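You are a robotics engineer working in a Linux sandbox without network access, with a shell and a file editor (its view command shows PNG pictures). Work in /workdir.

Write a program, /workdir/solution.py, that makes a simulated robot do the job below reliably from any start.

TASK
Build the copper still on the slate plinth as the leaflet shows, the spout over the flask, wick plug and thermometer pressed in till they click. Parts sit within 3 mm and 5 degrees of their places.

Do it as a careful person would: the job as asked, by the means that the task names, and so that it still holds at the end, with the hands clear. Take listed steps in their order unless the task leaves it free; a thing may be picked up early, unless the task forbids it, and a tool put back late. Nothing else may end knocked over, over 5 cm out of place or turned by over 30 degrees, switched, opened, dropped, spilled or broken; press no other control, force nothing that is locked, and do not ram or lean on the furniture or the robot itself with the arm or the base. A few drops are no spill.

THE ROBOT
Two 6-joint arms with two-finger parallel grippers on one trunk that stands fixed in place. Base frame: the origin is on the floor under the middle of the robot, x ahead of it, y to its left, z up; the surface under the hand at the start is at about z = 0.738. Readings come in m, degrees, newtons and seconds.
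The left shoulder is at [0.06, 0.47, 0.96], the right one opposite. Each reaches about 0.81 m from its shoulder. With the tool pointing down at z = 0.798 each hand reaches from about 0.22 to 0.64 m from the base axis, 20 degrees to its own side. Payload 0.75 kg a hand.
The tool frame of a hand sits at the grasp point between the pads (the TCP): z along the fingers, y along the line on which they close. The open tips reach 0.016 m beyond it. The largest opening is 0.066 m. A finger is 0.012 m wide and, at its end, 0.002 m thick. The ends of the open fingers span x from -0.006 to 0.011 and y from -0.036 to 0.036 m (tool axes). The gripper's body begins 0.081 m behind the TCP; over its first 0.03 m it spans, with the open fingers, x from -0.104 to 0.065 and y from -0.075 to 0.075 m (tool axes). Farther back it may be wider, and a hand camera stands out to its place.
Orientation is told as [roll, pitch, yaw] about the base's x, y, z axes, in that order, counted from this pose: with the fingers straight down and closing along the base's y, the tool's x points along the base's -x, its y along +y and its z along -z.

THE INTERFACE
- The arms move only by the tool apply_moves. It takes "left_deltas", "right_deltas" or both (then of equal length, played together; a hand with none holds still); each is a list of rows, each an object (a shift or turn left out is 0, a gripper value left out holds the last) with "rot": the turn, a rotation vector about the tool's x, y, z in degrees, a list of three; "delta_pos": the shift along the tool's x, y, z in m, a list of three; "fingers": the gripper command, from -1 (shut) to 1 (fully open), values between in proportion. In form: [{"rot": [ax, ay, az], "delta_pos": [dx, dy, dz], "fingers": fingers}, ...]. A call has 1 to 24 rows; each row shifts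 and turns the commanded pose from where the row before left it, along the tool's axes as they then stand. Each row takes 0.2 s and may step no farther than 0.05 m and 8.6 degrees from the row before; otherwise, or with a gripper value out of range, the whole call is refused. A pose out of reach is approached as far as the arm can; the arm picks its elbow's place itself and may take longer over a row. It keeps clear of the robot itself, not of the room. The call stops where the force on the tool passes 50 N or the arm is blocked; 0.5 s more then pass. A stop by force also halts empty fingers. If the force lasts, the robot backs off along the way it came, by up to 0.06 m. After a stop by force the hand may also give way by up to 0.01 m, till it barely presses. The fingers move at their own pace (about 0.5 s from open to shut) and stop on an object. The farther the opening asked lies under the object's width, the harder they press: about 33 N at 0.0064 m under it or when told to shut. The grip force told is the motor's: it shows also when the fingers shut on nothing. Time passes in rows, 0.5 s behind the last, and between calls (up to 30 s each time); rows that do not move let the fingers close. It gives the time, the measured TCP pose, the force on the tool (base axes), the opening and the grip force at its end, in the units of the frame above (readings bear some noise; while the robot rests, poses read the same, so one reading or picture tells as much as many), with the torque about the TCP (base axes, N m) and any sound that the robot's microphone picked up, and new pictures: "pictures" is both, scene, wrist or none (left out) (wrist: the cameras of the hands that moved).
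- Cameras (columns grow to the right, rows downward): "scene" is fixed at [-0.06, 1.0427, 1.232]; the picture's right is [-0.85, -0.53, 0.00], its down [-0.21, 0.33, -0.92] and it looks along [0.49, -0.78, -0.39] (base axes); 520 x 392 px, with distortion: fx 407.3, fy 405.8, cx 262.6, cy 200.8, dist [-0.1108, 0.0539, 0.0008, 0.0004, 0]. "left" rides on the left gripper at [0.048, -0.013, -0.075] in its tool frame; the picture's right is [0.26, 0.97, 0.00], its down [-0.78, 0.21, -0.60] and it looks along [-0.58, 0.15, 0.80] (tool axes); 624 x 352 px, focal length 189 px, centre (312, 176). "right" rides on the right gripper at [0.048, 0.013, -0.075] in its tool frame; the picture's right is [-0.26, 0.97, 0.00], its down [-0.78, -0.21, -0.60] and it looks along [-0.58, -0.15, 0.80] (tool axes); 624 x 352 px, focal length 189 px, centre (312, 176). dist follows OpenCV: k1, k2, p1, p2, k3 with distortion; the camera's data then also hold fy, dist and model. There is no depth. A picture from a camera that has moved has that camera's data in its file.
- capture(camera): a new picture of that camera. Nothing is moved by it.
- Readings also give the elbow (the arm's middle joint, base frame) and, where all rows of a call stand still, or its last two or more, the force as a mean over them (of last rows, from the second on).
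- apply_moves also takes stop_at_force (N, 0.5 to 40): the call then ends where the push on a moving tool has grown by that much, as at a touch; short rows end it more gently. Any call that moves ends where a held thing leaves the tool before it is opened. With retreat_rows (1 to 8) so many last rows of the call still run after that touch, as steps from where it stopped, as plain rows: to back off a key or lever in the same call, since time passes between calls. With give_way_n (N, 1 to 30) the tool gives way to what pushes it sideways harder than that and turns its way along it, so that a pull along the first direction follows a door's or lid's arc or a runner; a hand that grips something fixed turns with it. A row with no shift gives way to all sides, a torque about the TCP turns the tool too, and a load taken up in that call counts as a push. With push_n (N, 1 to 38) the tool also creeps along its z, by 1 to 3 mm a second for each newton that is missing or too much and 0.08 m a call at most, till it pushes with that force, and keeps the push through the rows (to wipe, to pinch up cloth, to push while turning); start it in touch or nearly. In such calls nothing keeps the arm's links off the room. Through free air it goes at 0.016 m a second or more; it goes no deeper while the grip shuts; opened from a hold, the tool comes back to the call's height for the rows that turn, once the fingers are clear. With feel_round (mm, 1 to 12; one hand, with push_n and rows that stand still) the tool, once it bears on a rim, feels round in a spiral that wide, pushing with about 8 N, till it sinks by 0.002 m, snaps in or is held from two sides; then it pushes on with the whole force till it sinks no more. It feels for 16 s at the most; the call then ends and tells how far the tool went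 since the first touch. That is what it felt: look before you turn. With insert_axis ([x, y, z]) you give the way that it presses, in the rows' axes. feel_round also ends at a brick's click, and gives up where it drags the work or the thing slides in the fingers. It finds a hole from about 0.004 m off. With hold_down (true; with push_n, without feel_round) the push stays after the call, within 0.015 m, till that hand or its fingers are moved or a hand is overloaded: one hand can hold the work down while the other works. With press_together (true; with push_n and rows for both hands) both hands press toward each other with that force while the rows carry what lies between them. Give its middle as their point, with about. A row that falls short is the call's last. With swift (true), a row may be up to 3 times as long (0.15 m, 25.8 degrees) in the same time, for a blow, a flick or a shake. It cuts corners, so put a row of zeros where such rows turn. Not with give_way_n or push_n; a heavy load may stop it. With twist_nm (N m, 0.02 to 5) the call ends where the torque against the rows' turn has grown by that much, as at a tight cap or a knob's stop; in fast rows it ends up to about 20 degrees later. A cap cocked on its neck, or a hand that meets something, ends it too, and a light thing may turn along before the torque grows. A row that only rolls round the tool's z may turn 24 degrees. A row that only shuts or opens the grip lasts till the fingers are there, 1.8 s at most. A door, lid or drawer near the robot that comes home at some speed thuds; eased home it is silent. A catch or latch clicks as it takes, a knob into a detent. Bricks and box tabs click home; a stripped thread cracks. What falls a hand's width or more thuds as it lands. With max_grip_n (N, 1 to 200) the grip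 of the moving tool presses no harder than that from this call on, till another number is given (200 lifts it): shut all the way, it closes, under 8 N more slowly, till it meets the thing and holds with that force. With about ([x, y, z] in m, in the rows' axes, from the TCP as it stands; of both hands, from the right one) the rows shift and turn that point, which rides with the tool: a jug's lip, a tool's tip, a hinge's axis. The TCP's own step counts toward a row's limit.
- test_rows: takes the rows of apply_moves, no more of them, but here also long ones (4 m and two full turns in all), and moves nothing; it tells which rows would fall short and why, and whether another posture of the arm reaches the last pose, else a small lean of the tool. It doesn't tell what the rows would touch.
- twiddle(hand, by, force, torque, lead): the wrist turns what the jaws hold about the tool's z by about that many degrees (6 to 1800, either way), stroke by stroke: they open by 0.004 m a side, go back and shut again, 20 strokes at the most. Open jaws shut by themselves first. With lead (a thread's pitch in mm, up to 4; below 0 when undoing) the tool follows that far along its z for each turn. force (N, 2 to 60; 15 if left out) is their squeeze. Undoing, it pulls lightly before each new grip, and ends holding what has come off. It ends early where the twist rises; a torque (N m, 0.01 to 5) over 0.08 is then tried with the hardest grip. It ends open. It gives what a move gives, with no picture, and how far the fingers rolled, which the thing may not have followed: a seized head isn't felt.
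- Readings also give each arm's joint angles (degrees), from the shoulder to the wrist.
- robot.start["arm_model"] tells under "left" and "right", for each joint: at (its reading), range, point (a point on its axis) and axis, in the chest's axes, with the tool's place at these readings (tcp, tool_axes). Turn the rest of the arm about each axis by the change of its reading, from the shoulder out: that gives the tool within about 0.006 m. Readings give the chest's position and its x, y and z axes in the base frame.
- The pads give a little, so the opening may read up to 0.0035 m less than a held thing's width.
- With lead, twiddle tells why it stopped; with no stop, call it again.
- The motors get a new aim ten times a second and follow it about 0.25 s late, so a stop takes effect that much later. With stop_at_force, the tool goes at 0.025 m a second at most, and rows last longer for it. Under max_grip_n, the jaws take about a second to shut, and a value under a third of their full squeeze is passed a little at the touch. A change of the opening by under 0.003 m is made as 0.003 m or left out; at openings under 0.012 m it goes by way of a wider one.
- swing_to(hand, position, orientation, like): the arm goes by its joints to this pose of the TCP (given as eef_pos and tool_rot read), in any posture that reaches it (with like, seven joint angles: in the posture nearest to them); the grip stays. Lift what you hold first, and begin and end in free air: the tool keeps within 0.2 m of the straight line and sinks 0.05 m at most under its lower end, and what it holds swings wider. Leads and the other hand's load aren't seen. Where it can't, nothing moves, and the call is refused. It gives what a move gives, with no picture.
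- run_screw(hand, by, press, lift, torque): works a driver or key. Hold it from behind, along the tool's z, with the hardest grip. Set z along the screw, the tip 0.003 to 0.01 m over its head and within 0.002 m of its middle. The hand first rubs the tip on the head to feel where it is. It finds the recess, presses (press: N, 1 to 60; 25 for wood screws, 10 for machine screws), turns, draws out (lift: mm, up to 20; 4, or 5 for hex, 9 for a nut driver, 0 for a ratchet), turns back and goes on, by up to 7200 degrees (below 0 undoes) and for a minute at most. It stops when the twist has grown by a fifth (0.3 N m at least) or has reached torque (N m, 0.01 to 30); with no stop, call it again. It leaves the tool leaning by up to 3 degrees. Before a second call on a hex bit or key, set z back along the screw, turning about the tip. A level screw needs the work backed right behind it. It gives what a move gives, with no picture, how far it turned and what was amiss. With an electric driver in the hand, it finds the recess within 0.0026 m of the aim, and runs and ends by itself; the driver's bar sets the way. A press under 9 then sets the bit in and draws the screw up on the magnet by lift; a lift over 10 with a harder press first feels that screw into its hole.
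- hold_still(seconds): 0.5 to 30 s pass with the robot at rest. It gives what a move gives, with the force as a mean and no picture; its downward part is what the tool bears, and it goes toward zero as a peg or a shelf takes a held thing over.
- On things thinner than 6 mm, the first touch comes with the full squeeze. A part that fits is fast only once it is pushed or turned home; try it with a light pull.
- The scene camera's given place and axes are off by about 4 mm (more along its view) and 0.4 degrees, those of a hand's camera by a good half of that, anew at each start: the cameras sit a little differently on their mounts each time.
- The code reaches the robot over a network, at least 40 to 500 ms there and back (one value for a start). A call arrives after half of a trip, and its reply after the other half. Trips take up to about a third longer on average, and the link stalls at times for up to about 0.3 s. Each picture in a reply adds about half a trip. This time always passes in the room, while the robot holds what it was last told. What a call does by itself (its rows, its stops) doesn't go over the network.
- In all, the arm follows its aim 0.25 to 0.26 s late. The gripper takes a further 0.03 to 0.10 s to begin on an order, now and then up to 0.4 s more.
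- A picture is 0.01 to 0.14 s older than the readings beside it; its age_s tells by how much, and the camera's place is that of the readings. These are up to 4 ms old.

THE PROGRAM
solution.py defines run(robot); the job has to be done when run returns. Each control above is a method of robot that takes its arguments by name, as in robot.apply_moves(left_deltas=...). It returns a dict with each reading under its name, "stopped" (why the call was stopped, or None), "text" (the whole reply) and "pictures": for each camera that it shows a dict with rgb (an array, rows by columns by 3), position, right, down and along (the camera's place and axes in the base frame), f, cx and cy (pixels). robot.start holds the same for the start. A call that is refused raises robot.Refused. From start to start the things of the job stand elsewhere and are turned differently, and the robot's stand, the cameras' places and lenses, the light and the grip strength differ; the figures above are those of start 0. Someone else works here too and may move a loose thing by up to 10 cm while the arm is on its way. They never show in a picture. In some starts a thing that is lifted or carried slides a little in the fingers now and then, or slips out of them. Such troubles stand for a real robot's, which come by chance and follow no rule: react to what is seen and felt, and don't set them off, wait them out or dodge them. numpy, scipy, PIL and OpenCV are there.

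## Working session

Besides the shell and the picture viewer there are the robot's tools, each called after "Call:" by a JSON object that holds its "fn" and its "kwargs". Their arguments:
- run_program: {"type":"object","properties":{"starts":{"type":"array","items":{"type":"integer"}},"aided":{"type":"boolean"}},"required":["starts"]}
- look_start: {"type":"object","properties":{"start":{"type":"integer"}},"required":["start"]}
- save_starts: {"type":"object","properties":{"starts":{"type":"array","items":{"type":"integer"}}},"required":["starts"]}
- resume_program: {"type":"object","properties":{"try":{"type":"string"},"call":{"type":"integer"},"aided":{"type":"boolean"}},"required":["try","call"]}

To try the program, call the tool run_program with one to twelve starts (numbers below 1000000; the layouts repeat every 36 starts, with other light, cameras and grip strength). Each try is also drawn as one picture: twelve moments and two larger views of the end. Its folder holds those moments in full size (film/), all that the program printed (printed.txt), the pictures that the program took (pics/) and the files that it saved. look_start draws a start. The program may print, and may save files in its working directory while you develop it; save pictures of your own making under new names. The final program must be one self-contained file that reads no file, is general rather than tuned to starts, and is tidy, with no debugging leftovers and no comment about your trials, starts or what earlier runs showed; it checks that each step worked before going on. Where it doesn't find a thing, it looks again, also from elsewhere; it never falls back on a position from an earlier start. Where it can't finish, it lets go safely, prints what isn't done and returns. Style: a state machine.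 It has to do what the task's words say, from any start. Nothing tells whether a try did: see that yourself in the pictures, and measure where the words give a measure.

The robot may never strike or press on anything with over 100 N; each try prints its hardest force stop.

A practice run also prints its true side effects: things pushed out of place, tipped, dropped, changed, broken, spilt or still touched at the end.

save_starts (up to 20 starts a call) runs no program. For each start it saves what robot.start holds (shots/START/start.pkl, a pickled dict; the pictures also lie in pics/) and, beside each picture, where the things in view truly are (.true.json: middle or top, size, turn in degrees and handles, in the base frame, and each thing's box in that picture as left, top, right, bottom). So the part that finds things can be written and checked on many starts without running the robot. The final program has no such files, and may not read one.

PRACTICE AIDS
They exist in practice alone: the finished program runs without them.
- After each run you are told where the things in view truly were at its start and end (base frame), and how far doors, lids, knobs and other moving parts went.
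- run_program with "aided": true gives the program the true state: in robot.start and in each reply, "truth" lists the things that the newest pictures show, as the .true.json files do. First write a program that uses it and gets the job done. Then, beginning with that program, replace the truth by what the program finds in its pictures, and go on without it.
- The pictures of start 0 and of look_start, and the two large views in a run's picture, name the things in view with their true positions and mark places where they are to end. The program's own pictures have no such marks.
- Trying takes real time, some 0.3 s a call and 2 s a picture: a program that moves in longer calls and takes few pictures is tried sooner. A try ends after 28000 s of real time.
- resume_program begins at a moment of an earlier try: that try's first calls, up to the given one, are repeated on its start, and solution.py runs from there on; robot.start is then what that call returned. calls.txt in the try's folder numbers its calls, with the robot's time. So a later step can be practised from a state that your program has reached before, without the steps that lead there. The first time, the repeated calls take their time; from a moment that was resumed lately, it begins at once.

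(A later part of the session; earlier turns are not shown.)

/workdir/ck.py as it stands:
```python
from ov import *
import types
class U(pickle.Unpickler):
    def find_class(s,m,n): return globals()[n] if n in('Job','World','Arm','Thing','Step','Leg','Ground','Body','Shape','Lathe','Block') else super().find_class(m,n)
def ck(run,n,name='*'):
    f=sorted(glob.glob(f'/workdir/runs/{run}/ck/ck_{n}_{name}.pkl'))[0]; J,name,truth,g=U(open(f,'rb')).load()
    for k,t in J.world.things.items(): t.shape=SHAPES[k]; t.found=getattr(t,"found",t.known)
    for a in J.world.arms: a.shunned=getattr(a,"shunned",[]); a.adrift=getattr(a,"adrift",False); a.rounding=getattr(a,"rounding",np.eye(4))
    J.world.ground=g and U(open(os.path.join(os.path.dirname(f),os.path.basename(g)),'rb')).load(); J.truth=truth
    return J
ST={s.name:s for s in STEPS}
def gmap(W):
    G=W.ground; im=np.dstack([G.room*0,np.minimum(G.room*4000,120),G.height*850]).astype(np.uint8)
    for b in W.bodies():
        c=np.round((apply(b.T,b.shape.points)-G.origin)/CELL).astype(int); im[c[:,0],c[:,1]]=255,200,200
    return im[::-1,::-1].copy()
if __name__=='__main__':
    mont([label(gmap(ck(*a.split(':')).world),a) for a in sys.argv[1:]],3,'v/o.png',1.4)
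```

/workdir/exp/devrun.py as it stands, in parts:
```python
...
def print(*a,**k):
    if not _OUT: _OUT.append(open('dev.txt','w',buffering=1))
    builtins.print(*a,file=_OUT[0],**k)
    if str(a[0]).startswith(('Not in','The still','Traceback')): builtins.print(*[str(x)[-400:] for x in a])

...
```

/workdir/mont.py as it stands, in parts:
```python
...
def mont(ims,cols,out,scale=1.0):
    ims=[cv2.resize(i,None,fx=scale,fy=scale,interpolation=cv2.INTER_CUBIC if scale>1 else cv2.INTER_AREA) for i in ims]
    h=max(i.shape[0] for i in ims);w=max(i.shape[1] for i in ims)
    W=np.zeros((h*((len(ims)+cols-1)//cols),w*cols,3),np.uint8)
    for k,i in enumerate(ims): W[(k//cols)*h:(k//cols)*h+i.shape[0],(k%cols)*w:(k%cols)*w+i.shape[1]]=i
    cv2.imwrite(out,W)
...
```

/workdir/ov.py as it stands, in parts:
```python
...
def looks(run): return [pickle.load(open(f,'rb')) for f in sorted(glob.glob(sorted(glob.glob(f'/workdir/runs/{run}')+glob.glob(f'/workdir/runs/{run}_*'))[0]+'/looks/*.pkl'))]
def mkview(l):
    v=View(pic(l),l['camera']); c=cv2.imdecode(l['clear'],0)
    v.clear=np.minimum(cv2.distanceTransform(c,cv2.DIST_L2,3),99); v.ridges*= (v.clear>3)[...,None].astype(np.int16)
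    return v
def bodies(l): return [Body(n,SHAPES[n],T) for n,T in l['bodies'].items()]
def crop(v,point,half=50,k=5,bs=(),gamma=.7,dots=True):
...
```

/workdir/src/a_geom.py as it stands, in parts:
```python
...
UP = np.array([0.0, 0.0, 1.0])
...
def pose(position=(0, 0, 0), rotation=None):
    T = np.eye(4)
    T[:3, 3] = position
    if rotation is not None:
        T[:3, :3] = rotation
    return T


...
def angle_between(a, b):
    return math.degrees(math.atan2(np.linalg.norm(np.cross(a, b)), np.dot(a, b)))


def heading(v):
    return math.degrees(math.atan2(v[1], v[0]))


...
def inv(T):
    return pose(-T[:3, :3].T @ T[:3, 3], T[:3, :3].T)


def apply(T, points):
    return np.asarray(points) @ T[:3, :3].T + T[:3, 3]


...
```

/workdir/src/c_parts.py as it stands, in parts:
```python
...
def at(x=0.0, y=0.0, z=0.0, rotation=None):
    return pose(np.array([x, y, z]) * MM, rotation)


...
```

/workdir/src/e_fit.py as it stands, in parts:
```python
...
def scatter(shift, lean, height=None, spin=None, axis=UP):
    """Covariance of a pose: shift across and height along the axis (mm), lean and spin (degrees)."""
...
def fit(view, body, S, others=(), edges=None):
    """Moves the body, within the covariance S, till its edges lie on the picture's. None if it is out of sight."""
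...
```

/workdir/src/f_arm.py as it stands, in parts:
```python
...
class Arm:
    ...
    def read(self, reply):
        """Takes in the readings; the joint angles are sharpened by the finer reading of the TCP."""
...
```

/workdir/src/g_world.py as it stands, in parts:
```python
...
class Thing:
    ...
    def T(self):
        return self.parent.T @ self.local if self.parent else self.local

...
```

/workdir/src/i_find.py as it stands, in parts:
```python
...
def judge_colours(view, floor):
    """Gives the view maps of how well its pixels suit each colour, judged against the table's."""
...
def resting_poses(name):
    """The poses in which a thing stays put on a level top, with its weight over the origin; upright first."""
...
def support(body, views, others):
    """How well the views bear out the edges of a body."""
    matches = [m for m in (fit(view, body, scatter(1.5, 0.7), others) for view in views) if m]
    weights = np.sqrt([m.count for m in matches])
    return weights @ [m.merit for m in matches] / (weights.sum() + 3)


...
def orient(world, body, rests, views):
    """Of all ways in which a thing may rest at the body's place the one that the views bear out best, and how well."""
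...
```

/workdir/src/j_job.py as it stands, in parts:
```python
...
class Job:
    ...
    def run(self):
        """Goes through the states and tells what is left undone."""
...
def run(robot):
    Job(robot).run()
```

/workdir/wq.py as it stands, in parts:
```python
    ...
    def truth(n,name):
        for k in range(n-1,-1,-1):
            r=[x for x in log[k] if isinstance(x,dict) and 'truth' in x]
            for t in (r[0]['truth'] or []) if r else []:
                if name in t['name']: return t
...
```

View /workdir/v/o.png

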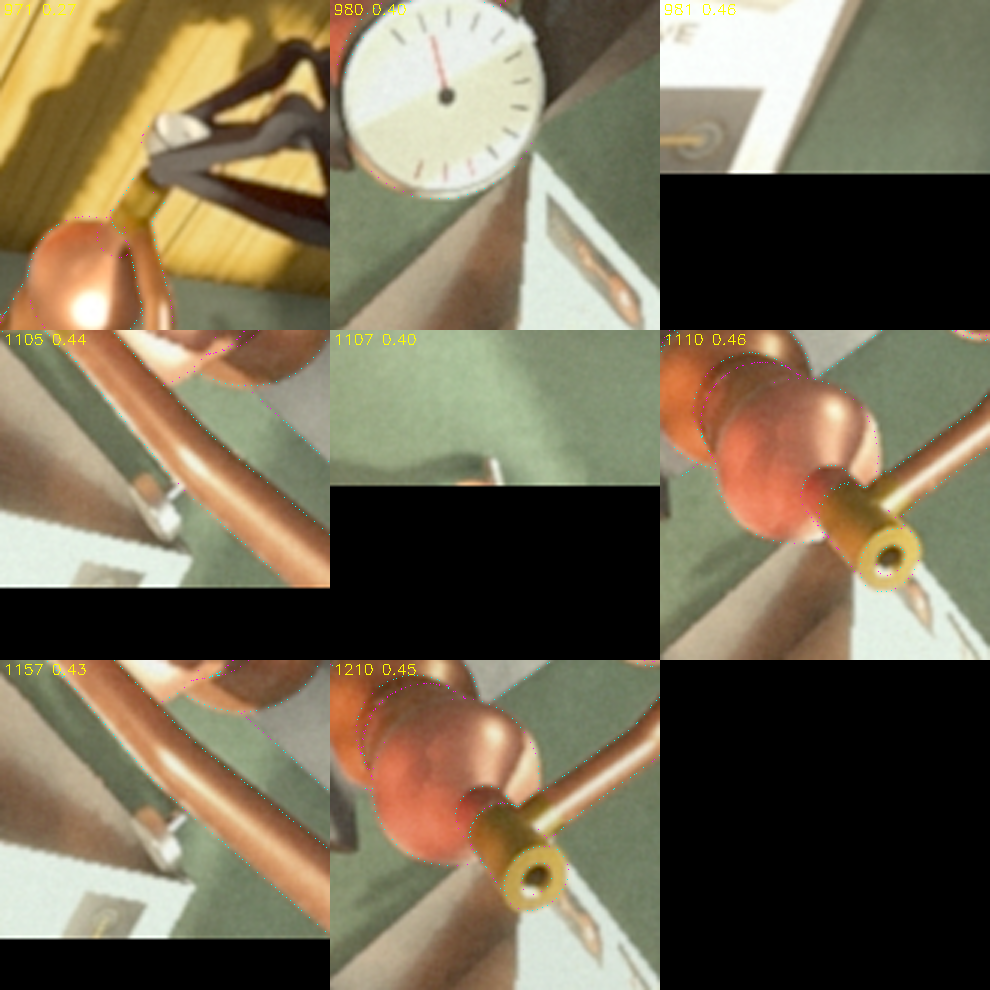

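```bash
cd /workdir && cat > z.py <<'E'
import glob,re,sys,numpy as np
for f in sorted(glob.glob('runs/0[3-9]*/dev.txt')):
    L=open(f).read().split('\n'); run=f.split('/')[1]
    for i,l in enumerate(L):
        if l.startswith('press thermometer') and i>3:
            j=next(k for k in range(i+1,len(L)) if not L[k].startswith(' '))
            if not L[j].startswith('release'): continue
            s=[x for x in L[i-3:i] if x.strip().startswith('sink')]
            if not s: continue
            a=re.findall(r'(-?[\d.]+),(-?[\d.]+),(-?[\d.]+)\((?:o\S+ )?F(-?[\d.]+)',s[-1])[-1]; a=[float(x) for x in a]
            o=f'd{np.hypot(*a[:2]):.1f} z{a[2]} F{a[3]:.0f} |'
            for x in L[i:j]:
                if x.strip().startswith('push'):
                    v=[float(y) for y in re.findall(r'\[([^\]]*)\]',x)[0].split()]; o+=f' d{np.hypot(*v[:2]):.1f}z{v[2]}F{float(x.split()[-2]):.0f}'
            t=next((x for x in L[j:j+12] if 'true seat' in x),None)
            if t: v=[[float(x) for x in g.split()] for g in re.findall(r'\[([^\]]*)\]',t)]; o+=f' -> t{v[0][0]:.0f}z{v[1][2]:.0f}'
            print(run[1:3],run[9:],o[:130])
E
python z.py | tail -48
```

```text
31 81 d1.4 z5.9 F12 | -> t2z6
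31 86 d0.3 z10.2 F5 | d0.6z9.8F7 d0.6z8.7F10 -> t2z6
32 93 d1.4 z10.1 F6 | d1.6z9.0F8 -> t49z-258
35 93 d1.4 z11.1 F4 | d1.1z9.6F9 d1.0z9.1F9 d0.7z6.1F10 -> t3z5
36 87 d2.5 z9.9 F8 | d1.3z5.9F12 -> t2z5
36 90 d2.2 z9.6 F6 | d2.2z6.0F11 -> t1z5
36 92 d0.1 z10.3 F3 | d0.6z9.3F5 d0.9z7.5F7 d0.8z5.3F11 -> t2z6
36 95 d3.1 z5.0 F6 | -> t1z4
37 101 d2.5 z8.9 F6 | d2.3z8.5F7 d1.4z5.4F11 -> t1z5
37 96 d2.9 z9.9 F7 | d2.2z6.2F9 -> t1z6
37 97 d1.9 z9.3 F7 | d1.8z6.0F12 -> t2z6
37 98 d3.5 z-3.1 F5 | -> t180z40
37 98 d0.8 z6.3 F3 | d0.7z6.2F-0 d1.2z5.7F7 -> t180z40
37 98 d0.6 z-1.9 F3 | -> t180z40
37 98 d1.8 z0.4 F6 | -> t180z40
37 98 d3.1 z-2.0 F6 | -> t180z40
37 98 d3.6 z-4.4 F7 | -> t180z40
37 99 d2.3 z8.4 F11 | d1.8z5.8F12 -> t2z6
38 98 d1.0 z10.4 F7 | d0.8z9.6F8 d0.7z9.2F8 d0.4z6.4F11 -> t1z6
39 102 d3.0 z5.9 F9 | -> t1z5
39 106 d2.2 z4.9 F3 | d2.4z-0.2F7 -> t1z-0
39 107 d0.9 z11.1 F2 | d0.8z9.7F1 d0.2z9.0F4 d0.4z5.5F7 -> t1z5
39 126 d2.0 z9.2 F4 | d2.0z8.7F8 d1.9z5.2F11 -> t1z5
39 130 d4.4 z0.3 F8 | -> t1z-0
41 113 d1.0 z2.8 F4 | -> t1z4
41 124 d2.3 z4.5 F7 | -> t1z5
41 127 d0.9 z8.8 F8 | d1.3z5.5F14 -> t1z5
41 129 d0.3 z10.7 F2 | d0.9z9.1F6 d0.9z8.1F10 d0.6z5.9F8 -> t1z5
41 140 d2.3 z0.1 F6 | -> t1z1
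46 136 d1.9 z9.2 F6 | d2.4z5.6F11 -> t2z5
46 147 d0.9 z8.5 F6 | d0.7z5.2F11 -> t2z5
46 158 d0.8 z9.5 F7 | d2.3z6.2F12 -> t1z6
46 208 d2.9 z11.2 F7 | d2.0z7.4F12 d1.8z7.2F12 -> t2z5
49 209 d1.0 z9.3 F6 | d1.3z9.1F8 d0.6z5.5F11 -> t1z6
49 211 d0.5 z2.3 F4 | -> t0z1
49 212 d0.6 z9.9 F2 | d1.3z5.8F8 -> t2z6
56 215 d2.4 z0.1 F5 | -> t0z-0
56 217 d1.9 z4.5 F6 | -> t1z4
56 218 d1.3 z0.6 F5 | -> t1z0
60 213 d2.9 z4.7 F7 | -> t1z4
60 216 d0.3 z9.8 F5 | d0.4z9.8F5 d1.3z9.1F9 d1.1z5.3F12 -> t1z6
60 219 d2.4 z9.9 F6 | d1.8z5.9F11 -> t1z5
60 220 d2.3 z9.7 F5 | d2.0z5.7F10 -> t1z6
60 221 d0.4 z9.7 F5 | d0.7z9.4F8 d1.4z5.9F8 -> t1z6
61 235 d0.9 z11.7 F4 | d0.9z11.3F4 d0.9z9.5F10 d1.1z7.9F7 d0.8z6.9F12 -> t1z5
61 237 d4.8 z6.3 F10 | -> t2z6
61 244 d2.8 z7.0 F5 | -> t0z5
61 248 d3.6 z7.2 F8 | -> t49z-257
```

```bash
cd /workdir && cat src/e_fit.py; sed -n 60,161p src/d_view.py | grep -n -A22 "^def scan"; grep -n -A4 "^def ramp\|^def scatter\|^def nudged\|^def upright" src/a_geom.py
```

```text
# ---------------------------------------------------------------- fitting models to pictures

RANDOM = np.random.default_rng(0)


def scatter(shift, lean, height=None, spin=None, axis=UP):
    """Covariance of a pose: shift across and height along the axis (mm), lean and spin (degrees)."""
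    along = np.outer(axis, axis)
    across = np.eye(3) - along
    S = np.zeros((6, 6))
    S[:3, :3] = (across * shift ** 2 + along * (shift if height is None else height) ** 2) * MM ** 2
    S[3:, 3:] = (across * lean ** 2 + along * (lean if spin is None else spin) ** 2) * math.radians(1) ** 2
    return S


def scan(view, edges, steps, pivot, blur):
    """Scores many small rigid steps (rows of six) by the edge ridges under the moved edge points."""
    stride = 1 + len(edges) // 200
    points, doubled = edges.points[::stride], edges.doubled()[::stride].astype(np.float32)
    back = inv(view.camera)
    R = back[:3, :3] @ Rotation.from_rotvec(steps[:, 3:]).as_matrix()
    local = (points - pivot) @ R.transpose(0, 2, 1) + apply(back, pivot + steps[:, :3])[:, None]
    uv = view.pixels(local.astype(np.float32))
    ridges = sample(view.blurred(blur), uv[..., 0], uv[..., 1])
    inside = ((uv > 0) & (uv < view.size - 1)).all(-1)
    return ((ridges * doubled).sum(2) * inside).mean(1)


def search(view, edges, S, pivot, spread):
    """The step that suits the picture best, among those that the covariance S allows."""
    root = np.linalg.cholesky(S).T
    z = RANDOM.normal(size=(int(min(4000, 250 * spread)), 6)) * 1.2
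    blurs = [b for b in (5, 3, 2) if b < 0.7 * spread] + [1.2, 1.2]
    for blur in blurs:
        best = z[np.argsort(0.003 * (z * z).sum(1) - scan(view, edges, z @ root, pivot, blur))[:24]]
        z = np.repeat(best, 16, axis=0)
        z += RANDOM.normal(size=z.shape) * RANDOM.random((len(z), 1)) * min(0.7, 1.5 * blur / spread)
    return best[0] @ root


@dataclass
class Match:
    """A body fitted to a picture."""
    body: Body
    step: np.ndarray
    covariance: np.ndarray
    support: float
    count: int
    surprise: float

    @property
    def merit(self):
        return self.support - 0.006 * max(self.surprise - 6, 0)


def fit(view, body, S, others=(), edges=None):
    """Moves the body, within the covariance S, till its edges lie on the picture's. None if it is out of sight."""
    pivot, prior, step = body.middle, np.linalg.inv(S), np.zeros(6)
    edges = edges or Edges(view, body, others)
    if len(edges) < 15:
        return None
    J = edges.jacobian(pivot)
    spread = math.sqrt(np.mean(((J @ S) * J).sum(1)))
    if spread > 1.3:
        step = search(view, edges, S, pivot, spread)
    for reach in (4, 3, 2.5):
        if step.any():
            edges = Edges(view, body.at(nudged(body.T, step, pivot)), others)
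        if len(edges) < 15:
            return None
        J, d = edges.jacobian(pivot + step[:3]), np.zeros(6)
        offsets, weights = edges.peaks(view, reach)
        for sigma in np.geomspace(0.55 * reach, 0.22 * reach, 6):
            w = weights * np.exp(-0.5 * ((offsets - (J @ d)[:, None]) / sigma) ** 2)
            agree = w.max(1)
            w /= (w.sum(1, keepdims=True) + 0.15) * 3.0 * max(sigma, 0.7) ** 2
            H = J.T @ (J * w.sum(1)[:, None]) + prior
            d = np.linalg.solve(H, J.T @ (w * offsets).sum(1) - prior @ step)
        step = np.r_[step[:3] + d[:3], rotvec(turn(d[3:]) @ turn(step[3:]))]
    return Match(body.at(nudged(body.T, step, pivot)), step, np.linalg.inv(H), agree.mean(), len(edges),
                 step @ prior @ step)
32:def ramp(x, low, high):
33-    return np.clip((x - low) / (high - low), 0, 1)
34-
35-
36-def pose(position=(0, 0, 0), rotation=None):
--
81:def upright(T):
82-    return T[2, 2] > 0.98
83-
84-
85-def inv(T):
--
97:def nudged(T, step, pivot):
98-    """T shifted by step[:3] and turned by the rotation vector step[3:] about pivot."""
99-    R = turn(step[3:])
100-    return pose(pivot + step[:3] + R @ (T[:3, 3] - pivot), R @ T[:3, :3])
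101-
```

```bash
cd /workdir && cat > z.py <<'E'
from ck import *
import time
def prop(body, views, others):
    matches = [fit(view, body, scatter(3, 14), others) for view in views]
    tries = []
    for match in filter(None, matches):
        for view in views:
            match = fit(view, match.body, match.covariance + scatter(0.7, 1.5), others) or match
        tries.append((match.body, support(match.body, views, others)))
    return max(tries, key=lambda each: each[1], default=(body, 0.0))
run='061_start232'
J=ck(run,68,'approach'); W=J.world; L={l['n']:l for l in looks(run)}
for ns,spot in (((54,56,59),(.40,-.40)),((276,278,281),(.40,-.40)),((328,330,333),(.40,-.40)),((394,396,399),(.4,-.4)),((465,467,470),(.4,-.4)),((335,337,339),(.25,-.36)),((342,344,347),(.26,-.5))):
    V=[]
    for n in ns:
        v=mkview(L[n]); v.arm=W.arms[L[n]['hand']=='right']; judge_colours(v,L[n]['floor']); V.append(v)
    p=apply(L[n]['bodies']['plinth']@inv(J.truth['plinth']),np.array([.395,-.401,.752])) if spot[0]==.4 else np.r_[spot,W.floor]
    b=W.things['wick'].body; b=b.at(pose(p-b.shape.weight)); o=bodies(L[n])
    b,s=orient(W,b,resting_poses('wick'),V); t0=time.time(); b2,s2=prop(b,V,o)
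    print(ns,f'{s:.2f} t{angle_between(b.T[:3,2],UP):.0f} h{heading(b.T[:3,2]):.0f} -> {s2:.2f} t{angle_between(b2.T[:3,2],UP):.0f} h{heading(b2.T[:3,2]):.0f}',((b2.middle-p)*1e3).round(),round((b2.bottom-L[n]['floor'])*1e3,1),f'{time.time()-t0:.1f}s')
E
python z.py
```

```text
(54, 56, 59) 0.20 t90 h162 -> 0.26 t101 h162 [-3. -1. -1.] -1.6 0.3s
(276, 278, 281) 0.18 t90 h166 -> 0.29 t110 h166 [-1. -0. -0.] -1.7 0.3s
(328, 330, 333) 0.19 t90 h164 -> 0.29 t113 h166 [-2. -0.  0.] -1.4 0.3s
(394, 396, 399) 0.20 t90 h171 -> 0.29 t110 h166 [-2.  0. -0.] -1.6 0.3s
(465, 467, 470) 0.17 t90 h167 -> 0.29 t109 h167 [-2. -0.  0.] -1.2 0.3s
(335, 337, 339) 0.21 t90 h-8 -> 0.23 t113 h-14 [-5. -1. 16.] 4.9 0.2s
(342, 344, 347) 0.06 t127 h-135 -> 0.08 t135 h-146 [ 4. -9. 14.] 2.0 0.3s
```

```bash
cd /workdir && cat >> z.py <<'E'
    if ns[0] in(276,328):
        print([round(fit(v,b2,scatter(1.5,.7),o).support,2) for v in V],[round(v.grain,3) for v in V],[x.name for x in o])
        globals().setdefault('ims',[]).extend(crop(v,b2.middle,25,8,[fit(v,b2,scatter(1.5,.7),o).body]) for v in V)
mont(ims,3,'v/o.png',1)
E
python z.py | grep -v "^("
```

```text
[np.float64(0.28), np.float64(0.32), np.float64(0.36)] [0.025, 0.023, 0.023] ['plinth', 'holder', 'burner', 'flask', 'pillar', 'stove', 'boiler', 'sieve', 'column', 'dome', 'cooler', 'coil', 'pipe', 'thermometer']
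[np.float64(0.3), np.float64(0.28), np.float64(0.39)] [0.027, 0.022, 0.023] ['plinth', 'holder', 'burner', 'flask', 'pillar', 'stove', 'boiler', 'sieve', 'column', 'dome', 'cooler', 'coil', 'pipe', 'thermometer']
```

```bash
cd /workdir && wc -l src/* && cat z.py && cat src/i_*
```

```text
   105 src/a_geom.py
   197 src/b_solids.py
   114 src/c_parts.py
   161 src/d_view.py
    83 src/e_fit.py
   352 src/f_arm.py
   300 src/g_world.py
   427 src/h_plan.py
   325 src/i_find.py
   657 src/j_job.py
  2721 total
from ck import *
import time
def prop(body, views, others):
    matches = [fit(view, body, scatter(3, 14), others) for view in views]
    tries = []
    for match in filter(None, matches):
        for view in views:
            match = fit(view, match.body, match.covariance + scatter(0.7, 1.5), others) or match
        tries.append((match.body, support(match.body, views, others)))
    return max(tries, key=lambda each: each[1], default=(body, 0.0))
run='061_start232'
J=ck(run,68,'approach'); W=J.world; L={l['n']:l for l in looks(run)}
for ns,spot in (((54,56,59),(.40,-.40)),((276,278,281),(.40,-.40)),((328,330,333),(.40,-.40)),((394,396,399),(.4,-.4)),((465,467,470),(.4,-.4)),((335,337,339),(.25,-.36)),((342,344,347),(.26,-.5))):
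    V=[]
    for n in ns:
        v=mkview(L[n]); v.arm=W.arms[L[n]['hand']=='right']; judge_colours(v,L[n]['floor']); V.append(v)
    p=apply(L[n]['bodies']['plinth']@inv(J.truth['plinth']),np.array([.395,-.401,.752])) if spot[0]==.4 else np.r_[spot,W.floor]
    b=W.things['wick'].body; b=b.at(pose(p-b.shape.weight)); o=bodies(L[n])
    b,s=orient(W,b,resting_poses('wick'),V); t0=time.time(); b2,s2=prop(b,V,o)
    print(ns,f'{s:.2f} t{angle_between(b.T[:3,2],UP):.0f} h{heading(b.T[:3,2]):.0f} -> {s2:.2f} t{angle_between(b2.T[:3,2],UP):.0f} h{heading(b2.T[:3,2]):.0f}',((b2.middle-p)*1e3).round(),round((b2.bottom-L[n]['floor'])*1e3,1),f'{time.time()-t0:.1f}s')
    if ns[0] in(276,328):
        print([round(fit(v,b2,scatter(1.5,.7),o).support,2) for v in V],[round(v.grain,3) for v in V],[x.name for x in o])
        globals().setdefault('ims',[]).extend(crop(v,b2.middle,25,8,[fit(v,b2,scatter(1.5,.7),o).body]) for v in V)
mont(ims,3,'v/o.png',1)


# ---------------------------------------------------------------- finding things

# How far each colour in a picture (columns) speaks for each colour of a thing (rows).
AKIN = np.array([[1, 0.3, 0, 0, 0.4, -0.3], [0, 1, 0, 0, 0.5, -0.3], [0, 0, 1, 0, 0, 0],
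                 [0, 0, 0, 1, 0, 0], [0, -0.3, 0, 0.6, 0.6, -0.3]], np.float32)
CELL, CORNER, CELLS = np.array([0.004, 0.004, 0.007]), np.array([0.12, -0.7]), (200, 350, 17)


def disc(count):
    """Points of a grid, so many across, that fill the unit circle."""
    points = np.stack(np.meshgrid(*[np.linspace(-1, 1, count)] * 2), -1).reshape(-1, 2)
    return points[np.linalg.norm(points, axis=1) <= 1]


def distance_to(cells):
    return distance_transform_edt(~cells) * CELL[0] if cells.any() else np.ones(cells.shape)


def hull_of(corners):
    """The cells of the table's map within the convex hull of the given ones."""
    outline = cv2.convexHull(np.round(corners[:, 1::-1]).astype(np.int32))
    return cv2.fillConvexPoly(np.zeros(CELLS[:2], np.uint8), outline, 1) > 0


def patches(cells):
    """The label of each cell's patch, and the extents and the area of each patch (m)."""
    _, labels, stats, _ = cv2.connectedComponentsWithStats(cells.astype(np.uint8))
    return labels, stats[:, 2:] * CELL[0] ** np.array([1, 1, 2])


def tints(view):
    """Redness, blueness and lightness of each pixel."""
    r, g, b = cv2.split(np.log(cv2.GaussianBlur(view.rgb.astype(np.float32), (0, 0), 0.7) + 8))
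    return cv2.merge([r - g, b - g, (r + g + b) / 3])


def table_tints(view, floor):
    uv, seen = view.project(np.stack(np.meshgrid(np.arange(0.3, 0.66, 0.015), np.arange(-0.5, 0.5, 0.015), [floor]), -1))
    return view.look_up(tints(view), uv[seen])


def table_hue(views, floor):
    """The commonest redness and blueness where one camera's views show the table."""
    hues = np.vstack([table_tints(view, floor) for view in views])[:, :2]
    alike = cdist(hues[::8], hues) < 0.04
    return np.median(hues[alike[alike.sum(1).argmax()]], axis=0)


def judge_colours(view, floor):
    """Gives the view maps of how well its pixels suit each colour, judged against the table's."""
    table = table_tints(view, floor)
    lights = table[np.linalg.norm(table[:, :2] - view.arm.hue, axis=1) < 0.06, 2]
    tint = tints(view)
    red, blue, light = cv2.split(tint - np.r_[view.arm.hue, np.median(lights if len(lights) > 20 else tint[view.clear > 3, 2])])
    grey = ramp(red, 0.36, 0.26) * ramp(blue, 0.035, 0.1)
    suits = {BROWN: ramp(red, 0.15, 0.3) * (0.4 + 0.6 * ramp(blue + red, -0.25, 0.05)),
             BRASS: ramp(red, 0.08, 0.16) * ramp(blue + 0.8 * red, 0.25, -0.1),
             BLACK: ramp(red, 0.4, 0.3) * ramp(light - 2 * blue, -0.4, -0.7),
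             GREY: grey * ramp(light, -0.5, -0.25), WHITE: grey * ramp(light, 0.1, 0.45),
             TABLE: ramp(np.hypot(red, blue), 0.12, 0.07) * ramp(light, -1.0, -0.7) * (1 - grey ** 2)}
    view.colours = np.dstack([suits[colour] for colour in sorted(suits)]).astype(np.float16)


@lru_cache
def resting_poses(name):
    """The poses in which a thing stays put on a level top, with its weight over the origin; upright first."""
    shape, keyed = SHAPES[name], name in KEYED
    points = np.vstack([shape.points, shape.creases[:, :3]])
    if keyed:
        z, a = np.linspace(-1, 1, 2000), np.arange(2000) * 2.39996
    else:
        z, a = -np.cos(np.radians(np.arange(181))), np.zeros(181)
    downs = np.c_[np.sqrt(1 - z * z) * np.cos(a), np.sqrt(1 - z * z) * np.sin(a), z]
    lowest = np.array([(points @ down).max() for down in downs])
    height = lowest - downs @ shape.weight
    stable = height <= [height[downs @ down > (0.93 if keyed else 0.995)].min() for down in downs]
    poses = [pose(lowest[k] * UP, turn_between(downs[k], -UP)) for k in np.flatnonzero(stable | (z == -1))]
    return [shifted(T, -apply(T, shape.weight) * [1, 1, 0]) for T in poses]


def spins_of(name, rest):
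    """The turns about the upright in which a resting thing looks different."""
    return np.arange(0, 360, 8 if name in KEYED else 18 if abs(rest[2, 2]) < 0.98 else 360)


def onto_ground(world, spots):
    """Sets the spots on the table, or on the plinth or the holder's board where they lie over those."""
    spots[:, 2] = world.floor
    for tray in (world.things["plinth"], world.things["holder"]):
        if tray.known:
            top = tray.shape.solids[0].high
            spots[(np.abs(apply(inv(tray.T), spots)) < top + 0.002)[:, :2].all(1), 2] += top[2]
    return spots


def nearest(views, body):
    """The views that show a body best."""
    points = apply(body.T, body.shape.points[::20])
    return sorted(views, key=lambda view: np.linalg.norm(view.camera[:3, 3] - body.middle) -
                  0.5 * view.project(points)[1].mean())[:4]


def support(body, views, others):
    """How well the views bear out the edges of a body."""
    matches = [m for m in (fit(view, body, scatter(1.5, 0.7), others) for view in views) if m]
    weights = np.sqrt([m.count for m in matches])
    return weights @ [m.merit for m in matches] / (weights.sum() + 3)


def slide(body, views, others):
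    """Slides and spins a body a little, till its edges lie on those of the views."""
    shown = [(view, edges) for view in views for edges in [Edges(view, body, others, cell=1.8)] if len(edges) >= 15]
    step, pivot, spins = np.zeros(6), apply(body.T, body.shape.weight), len(spins_of(body.name, body.T))
    shift = 0.004 + 0.13 * body.shape.radius
    for reach, blur in ((1.0, 2 + (shift > 0.012)), (0.3, 1.2)) if shown else ():
        steps = step + RANDOM.uniform(-reach, reach, (int(shift * 3e4), 6)) * [shift, shift, 0, 0, 0, (spins > 1) * 5 / spins]
        step = steps[np.argmax(sum(scan(view, edges, steps, pivot, blur) for view, edges in shown))]
    return body.at(nudged(body.T, step, pivot))


def cover(body, views, others):
    """Slides a body to where it covers most pixels of its own colours and fewest of others; small patches count more.

    Gives that balance, as a share of its bounding disc, and the body."""
    shape, scores = body.shape, []
    colours, share = np.array([solid.colour for solid in shape.solids]), np.bincount(shape.colour) / len(shape.colour)
    shifts = disc(9) @ np.eye(2, 3) * (0.004 + 0.05 * shape.radius)
    for view in views:
        eye = view.camera[:3, 3]
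        rays = unit(body.middle - eye + shape.radius * disc(41) @ turn_between(UP, body.middle - eye)[:, :2].T)
        depths = shape.depths(apply(inv(body.T), eye), rays @ body.T[:3, :3])
        on = np.isfinite(depths.min(0))
        colour, points = colours[depths.argmin(0)[on]], eye + rays[on] * depths.min(0)[on, None]
        uv, seen = view.project(points + shifts[:, None])
        votes = np.minimum((view.look_up(view.colours, uv) * AKIN[colour]).sum(-1), 1) - 0.4
        scores.append((votes * seen) @ (~hidden(eye, points, others) / share[colour] ** 0.45) / len(rays))
    return np.max(scores, 1).mean() - 0.7 * np.mean(scores), body.at(shifted(body.T, shifts[np.sum(scores, 0).argmax()]))


def orient(world, body, rests, views):
    """Of all ways in which a thing may rest at the body's place the one that the views bear out best, and how well."""
    others = world.bodies(world.things[body.name])
    spot = onto_ground(world, apply(body.T, [body.shape.weight]))[0]
    ways = [sorted((cover(body.at(pose(spot, R) @ rest), views, others) for R in rot(2, spins_of(body.name, rest))),
                   key=lambda way: -way[0]) for rest in rests]
    ways = [spun[0] for spun in ways] + sorted((way for spun in ways for way in spun[1:]), key=lambda way: -way[0])[:4]
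    ways = [(score, slide(way, views, others)) for score, way in ways]
    ways = [(score, way, support(way, views, others)) for score, way in ways]
    return max(ways, key=lambda way: way[0] * (5.5 if body.name == "wick" else 1.0) + way[2])[1:]


def find_spout(world, view):
    """Spins the cooler about its axis to where a view from above shows its spout; False if it shows none."""
    cooler, spins = world.things["cooler"], np.r_[-180:-21:3, -21:21, 21:180:3]
    if angle_between(view.camera[:3, 3] - cooler.T[:3, 3], cooler.T[:3, 2]) > 50:
        return False
    judge_colours(view, world.floor)
    scores = -0.05 * abs(spins) + (spins == 0)
    for k, R in enumerate(rot(2, spins)):
        body = cooler.body.at(cooler.T @ pose(rotation=R))
        edges = Edges(view, replace(body, shape=SPOUT), world.bodies(cooler) + [body])
        brass = view.look_up(view.colours[..., BRASS], view.project(edges.points - 2 * MM * edges.across)[0])
        scores[k] += np.sum(edges.support(view) * (0.3 + 0.7 * brass) - 0.15)
    if scores.max() < 5:
        return False
    cooler.correct(np.r_[np.zeros(5), math.radians(spins[scores.argmax()])])
    return True


@dataclass
class Find:
    """A place where a thing may be."""
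    contrast: float
    body: Body
    support: float

    @property
    def merit(self):
        return self.support * math.sqrt(self.contrast)


class Finder:
    """Looks for things all over the table, in a grid of the colours that several views give the room over it."""

    def __init__(self, world, views):
        self.world, self.views, self.origin = world, views, np.r_[CORNER, world.floor]
        total, self.empty = np.zeros(CELLS + (TABLE + 2,), np.float32), np.zeros(CELLS, bool)
        for view in views:
            uv = np.stack(np.meshgrid(*map(np.arange, view.size)), -1)
            weight = np.minimum(view.rays(uv.reshape(-1, 2))[:, 2], 0).reshape(uv.shape[:2]) ** 2 * (view.clear > 3)
            layers = (np.dstack([view.colours, np.ones_like(weight)]) * weight[..., None]).astype(np.float32)
            lens = np.array([[view.f, 0, view.centre[0]], [0, view.f, view.centre[1]], [0, 0, 1]]) @ inv(view.camera)[:3]
            for level in range(CELLS[2]):
                plane = np.c_[[0, CELL[1], 0, 0], [CELL[0], 0, 0, 0], np.r_[self.origin + level * CELL * UP, 1]]
                shown = cv2.warpPerspective(layers, lens @ plane, CELLS[1::-1], flags=cv2.INTER_LINEAR | cv2.WARP_INVERSE_MAP)
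                total[:, :, level] += shown
                self.empty[:, :, level] |= shown[..., TABLE] > np.maximum(0.7 * shown[..., -1], 0.12)
        total /= total[..., -1:] + 0.1
        total *= 1 - total[..., TABLE, None]
        self.colours = total
        self.bare = cv2.medianBlur(self.empty[..., 0].astype(np.uint8), 3) > 0
        labels, sizes = patches(self.bare)
        self.top = hull_of(np.vstack([np.argwhere(labels == 1 + sizes[1:, 2].argmax()), CELLS[:2]]))

    def colours_at(self, points, colours):
        cells = np.clip(np.round((points - self.origin) / CELL).astype(np.int32), 0, np.array(CELLS) - 1)
        return self.colours[cells[..., 0], cells[..., 1], cells[..., 2], colours]

    def covered(self, margin):
        """The cells of the table within the margin of a known thing."""
        hulls = [hull_of((apply(body.T, body.shape.points) - self.origin) / CELL) for body in self.world.bodies()]
        return distance_to(np.any(hulls + [self.bare & False], axis=0)) <= margin

    def spots(self, thing):
        """Places that have some of the thing's main colour, and how well what is round them suits it."""
        colour, size, plinth = np.bincount(thing.shape.colour).argmax(), thing.shape.radius, self.world.things["plinth"]
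        main, covered = self.colours[:, :, :5, colour].max(2), self.covered(0.008)
        wide = distance_to(distance_to(self.bare | covered) > size + 0.02) < size + 0.012
        likely = (cv2.GaussianBlur(main, (0, 0), 0.4 * size / CELL[0]) > 0.04) & ~wide & (distance_to(self.top) < 0.03)
        odds = np.ones(CELLS[:2])
        if size < 0.02:
            labels, sizes = patches(self.top & ~self.bare & ~covered)
            odds[distance_to((labels > 0) & (sizes[labels, :2].max(-1) > 3 * size + 0.04)) < 0.008] = 0.45
        if colour == GREY and size < 0.05:
            odds -= 0.8 * ramp(cv2.GaussianBlur(main * ~covered, (0, 0), 0.05 / CELL[0]), 0.12, 0.35)
        stride = 1 + (size > 0.03) + (size > 0.1)
        cells = stride * np.argwhere(likely[::stride, ::stride, None])
        spots, odds = onto_ground(self.world, self.origin + cells * CELL), odds[cells[:, 0], cells[:, 1]]
        if plinth.known:
            odds[plinth.shape.distance(apply(inv(plinth.T), spots), -1.0) < 0.005] *= 0.25 if colour == GREY else 0.6
            to_any, to_last = (cdist(spots[:, :2], [body.middle[:2] for body in bodies]).min(1)
                               for bodies in (self.world.bodies() + [thing.body] * thing.found, [thing.body]))
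            odds *= (1 - 0.55 * ramp(to_any, 0.16, 0.26)) * (1 - 0.3 * thing.found * ramp(to_last, 0.13, 0.2))
        return spots, odds * ramp(spots[:, 0] - PLATFORM[1, 0], 0.005, 0.02)

    def guesses(self, thing, rest, count):
        """Poses like rest at which the thing's colours are on it but not round it, with that contrast."""
        shape, (spots, odds), spins = thing.shape, self.spots(thing), spins_of(thing.name, rest)
        inner, outer = (apply(rest, shape.points + off * shape.normals) for off in (-1.5 * MM, 7 * MM + 0.08 * shape.radius))
        weight = (outer[:, 2] > 0) & (((shape.points - shape.middle) * shape.normals).sum(1) > 0)
        weight = weight / (np.bincount(shape.colour, weight)[shape.colour] + 1) ** 0.7
        k = np.searchsorted(np.cumsum(weight), (np.arange(64) + RANDOM.random(64)) / 64 * weight.sum())
        score = np.stack([(self.colours_at(spots[:, None] + inner[k] @ R.T, shape.colour[k]) -
                           self.colours_at(spots[:, None] + outer[k] @ R.T, shape.colour[k])).mean(1)
                          for R in rot(2, spins)], 1) * odds[:, None]
        while count and score.max(initial=0) > 0.03:
            i, j = np.unravel_index(np.argmax(score), score.shape)
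            contrast, body = score[i, j], thing.body.at(pose(spots[i], rot(2, spins[j])) @ rest)
            score[np.linalg.norm(spots - spots[i], axis=1) < max(0.02, 0.5 * shape.radius)] = 0
            if not any(overlap(body, other) for other in self.world.bodies(thing)):
                count -= 1
                yield contrast, body

    def finds(self, thing, rests, count):
        """Of so many guesses for each way to rest, the places where the thing may be, the likeliest first."""
        others, finds = self.world.bodies(thing), []
        for rest in rests:
            for contrast, guess in self.guesses(thing, rest, count):
                views = nearest(self.views, guess)
                body = slide(guess, views, others)
                finds.append(Find(contrast, body, support(body, views, others)))
        finds.sort(key=lambda find: -find.merit)
        finds = [find for i, find in enumerate(finds)
                 if all(np.linalg.norm(find.body.middle - better.body.middle) > 0.02 for better in finds[:i])][:3]
        if thing.name in KEYED:
            for find in finds:
                find.body, find.support = orient(self.world, find.body, rests, nearest(self.views, find.body))
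        return sorted(finds, key=lambda find: -find.merit)


def overlap(body, other):
    if other.name not in ("plinth", "holder", "pipe") and np.linalg.norm(other.middle - body.middle) < 0.025:
        return True
    return np.mean(other.shape.distance(apply(inv(other.T) @ body.T, body.shape.points[::5]), 3 * MM) < MM) > 0.3


def anchor(world, views):
    """Finds the plinth in the views of an arm whose errors are not known yet, and ties the arm to it."""
    plinth = world.things["plinth"]
    guesses = [plinth.body] if plinth.known else [
        guess.at(guess.T @ at(along, rotation=R)) for _, guess in Finder(world, views).guesses(plinth, np.eye(4), 2)
        for along, R in product((-40, 0, 40), rot(2, [0, 180]))]
    tries = [[] for _ in guesses]
    for view in views:
        with world.recall(view) as arm:
            for guess, fits in zip(guesses, tries):
                if view.project(apply(guess.T, guess.shape.points[::20]))[1].mean() > 0.45:
                    match = fit(view, guess, world.doubt(plinth, arm.camera, guess.middle) + scatter(12, 0.2, 1, 4))
                    fits += [(match.merit * min(match.count / 300, 1) ** 0.5, view, guess, match)] if match else []
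    fits = max(tries, key=lambda fits: sum(sorted(max(each[0] - 0.38, 0) for each in fits)[-3:]))
    merit, best, guess, match = max(fits, key=lambda each: each[0], default=(0, None, None, None))
    if merit < 0.38:
        return False
    if not plinth.known:
        world.put(plinth, guess.T, scatter(40, 0.02, 0.1, 20))
    with world.recall(best) as arm:
        world.tie(plinth, arm.camera, match.body.T, guess.middle, match.covariance + scatter(3, 1))
    world.review(sorted(views, key=lambda view: np.linalg.norm(view.q - best.q)))
    return True


class Ground:
    """Where the table is open, and how far any point is from the clutter that stands on the rest of it."""

    def __init__(self, finder):
        clear = (finder.bare | finder.covered(0.025)) & finder.top
        self.origin, self.room = finder.origin, distance_to(~clear)
        labels, sizes = patches(cv2.morphologyEx((finder.top & ~clear).astype(np.uint8), cv2.MORPH_OPEN, np.ones((4, 4), np.uint8)))
        clutter = (labels > 0) & (sizes[labels, 2] > 0.002)
        tall = distance_to(distance_to(finder.empty[..., -1] | ~clutter) > 0.04) < 0.06
        rows = np.arange(CELLS[0])[:, None]
        depth = (rows - np.maximum.accumulate(rows * ~clutter)) * CELL[0]
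        self.height = clutter * np.minimum(0.03 + 1.8 * depth, np.where(tall, 0.28, 0.105))
        self.height[:, -2:] = 0.2
        self.gaps = distance_transform_edt(self.height[::2, ::2, None] <= np.arange(48) * 2 * CELL[0]) * 2 * CELL[0]

    def room_at(self, points):
        """How far the open table reaches round each point."""
        return self.room[tuple(np.clip(np.round((points - self.origin) / CELL), 0, np.array(CELLS) - 1).astype(int).T[:2])]

    def distance(self, points):
        cells = np.round((points - self.origin) / (2 * CELL[0]))
        return self.gaps[tuple(np.clip(cells, 0, np.array(self.gaps.shape) - 1).astype(int).T)] - CELL[0]
```

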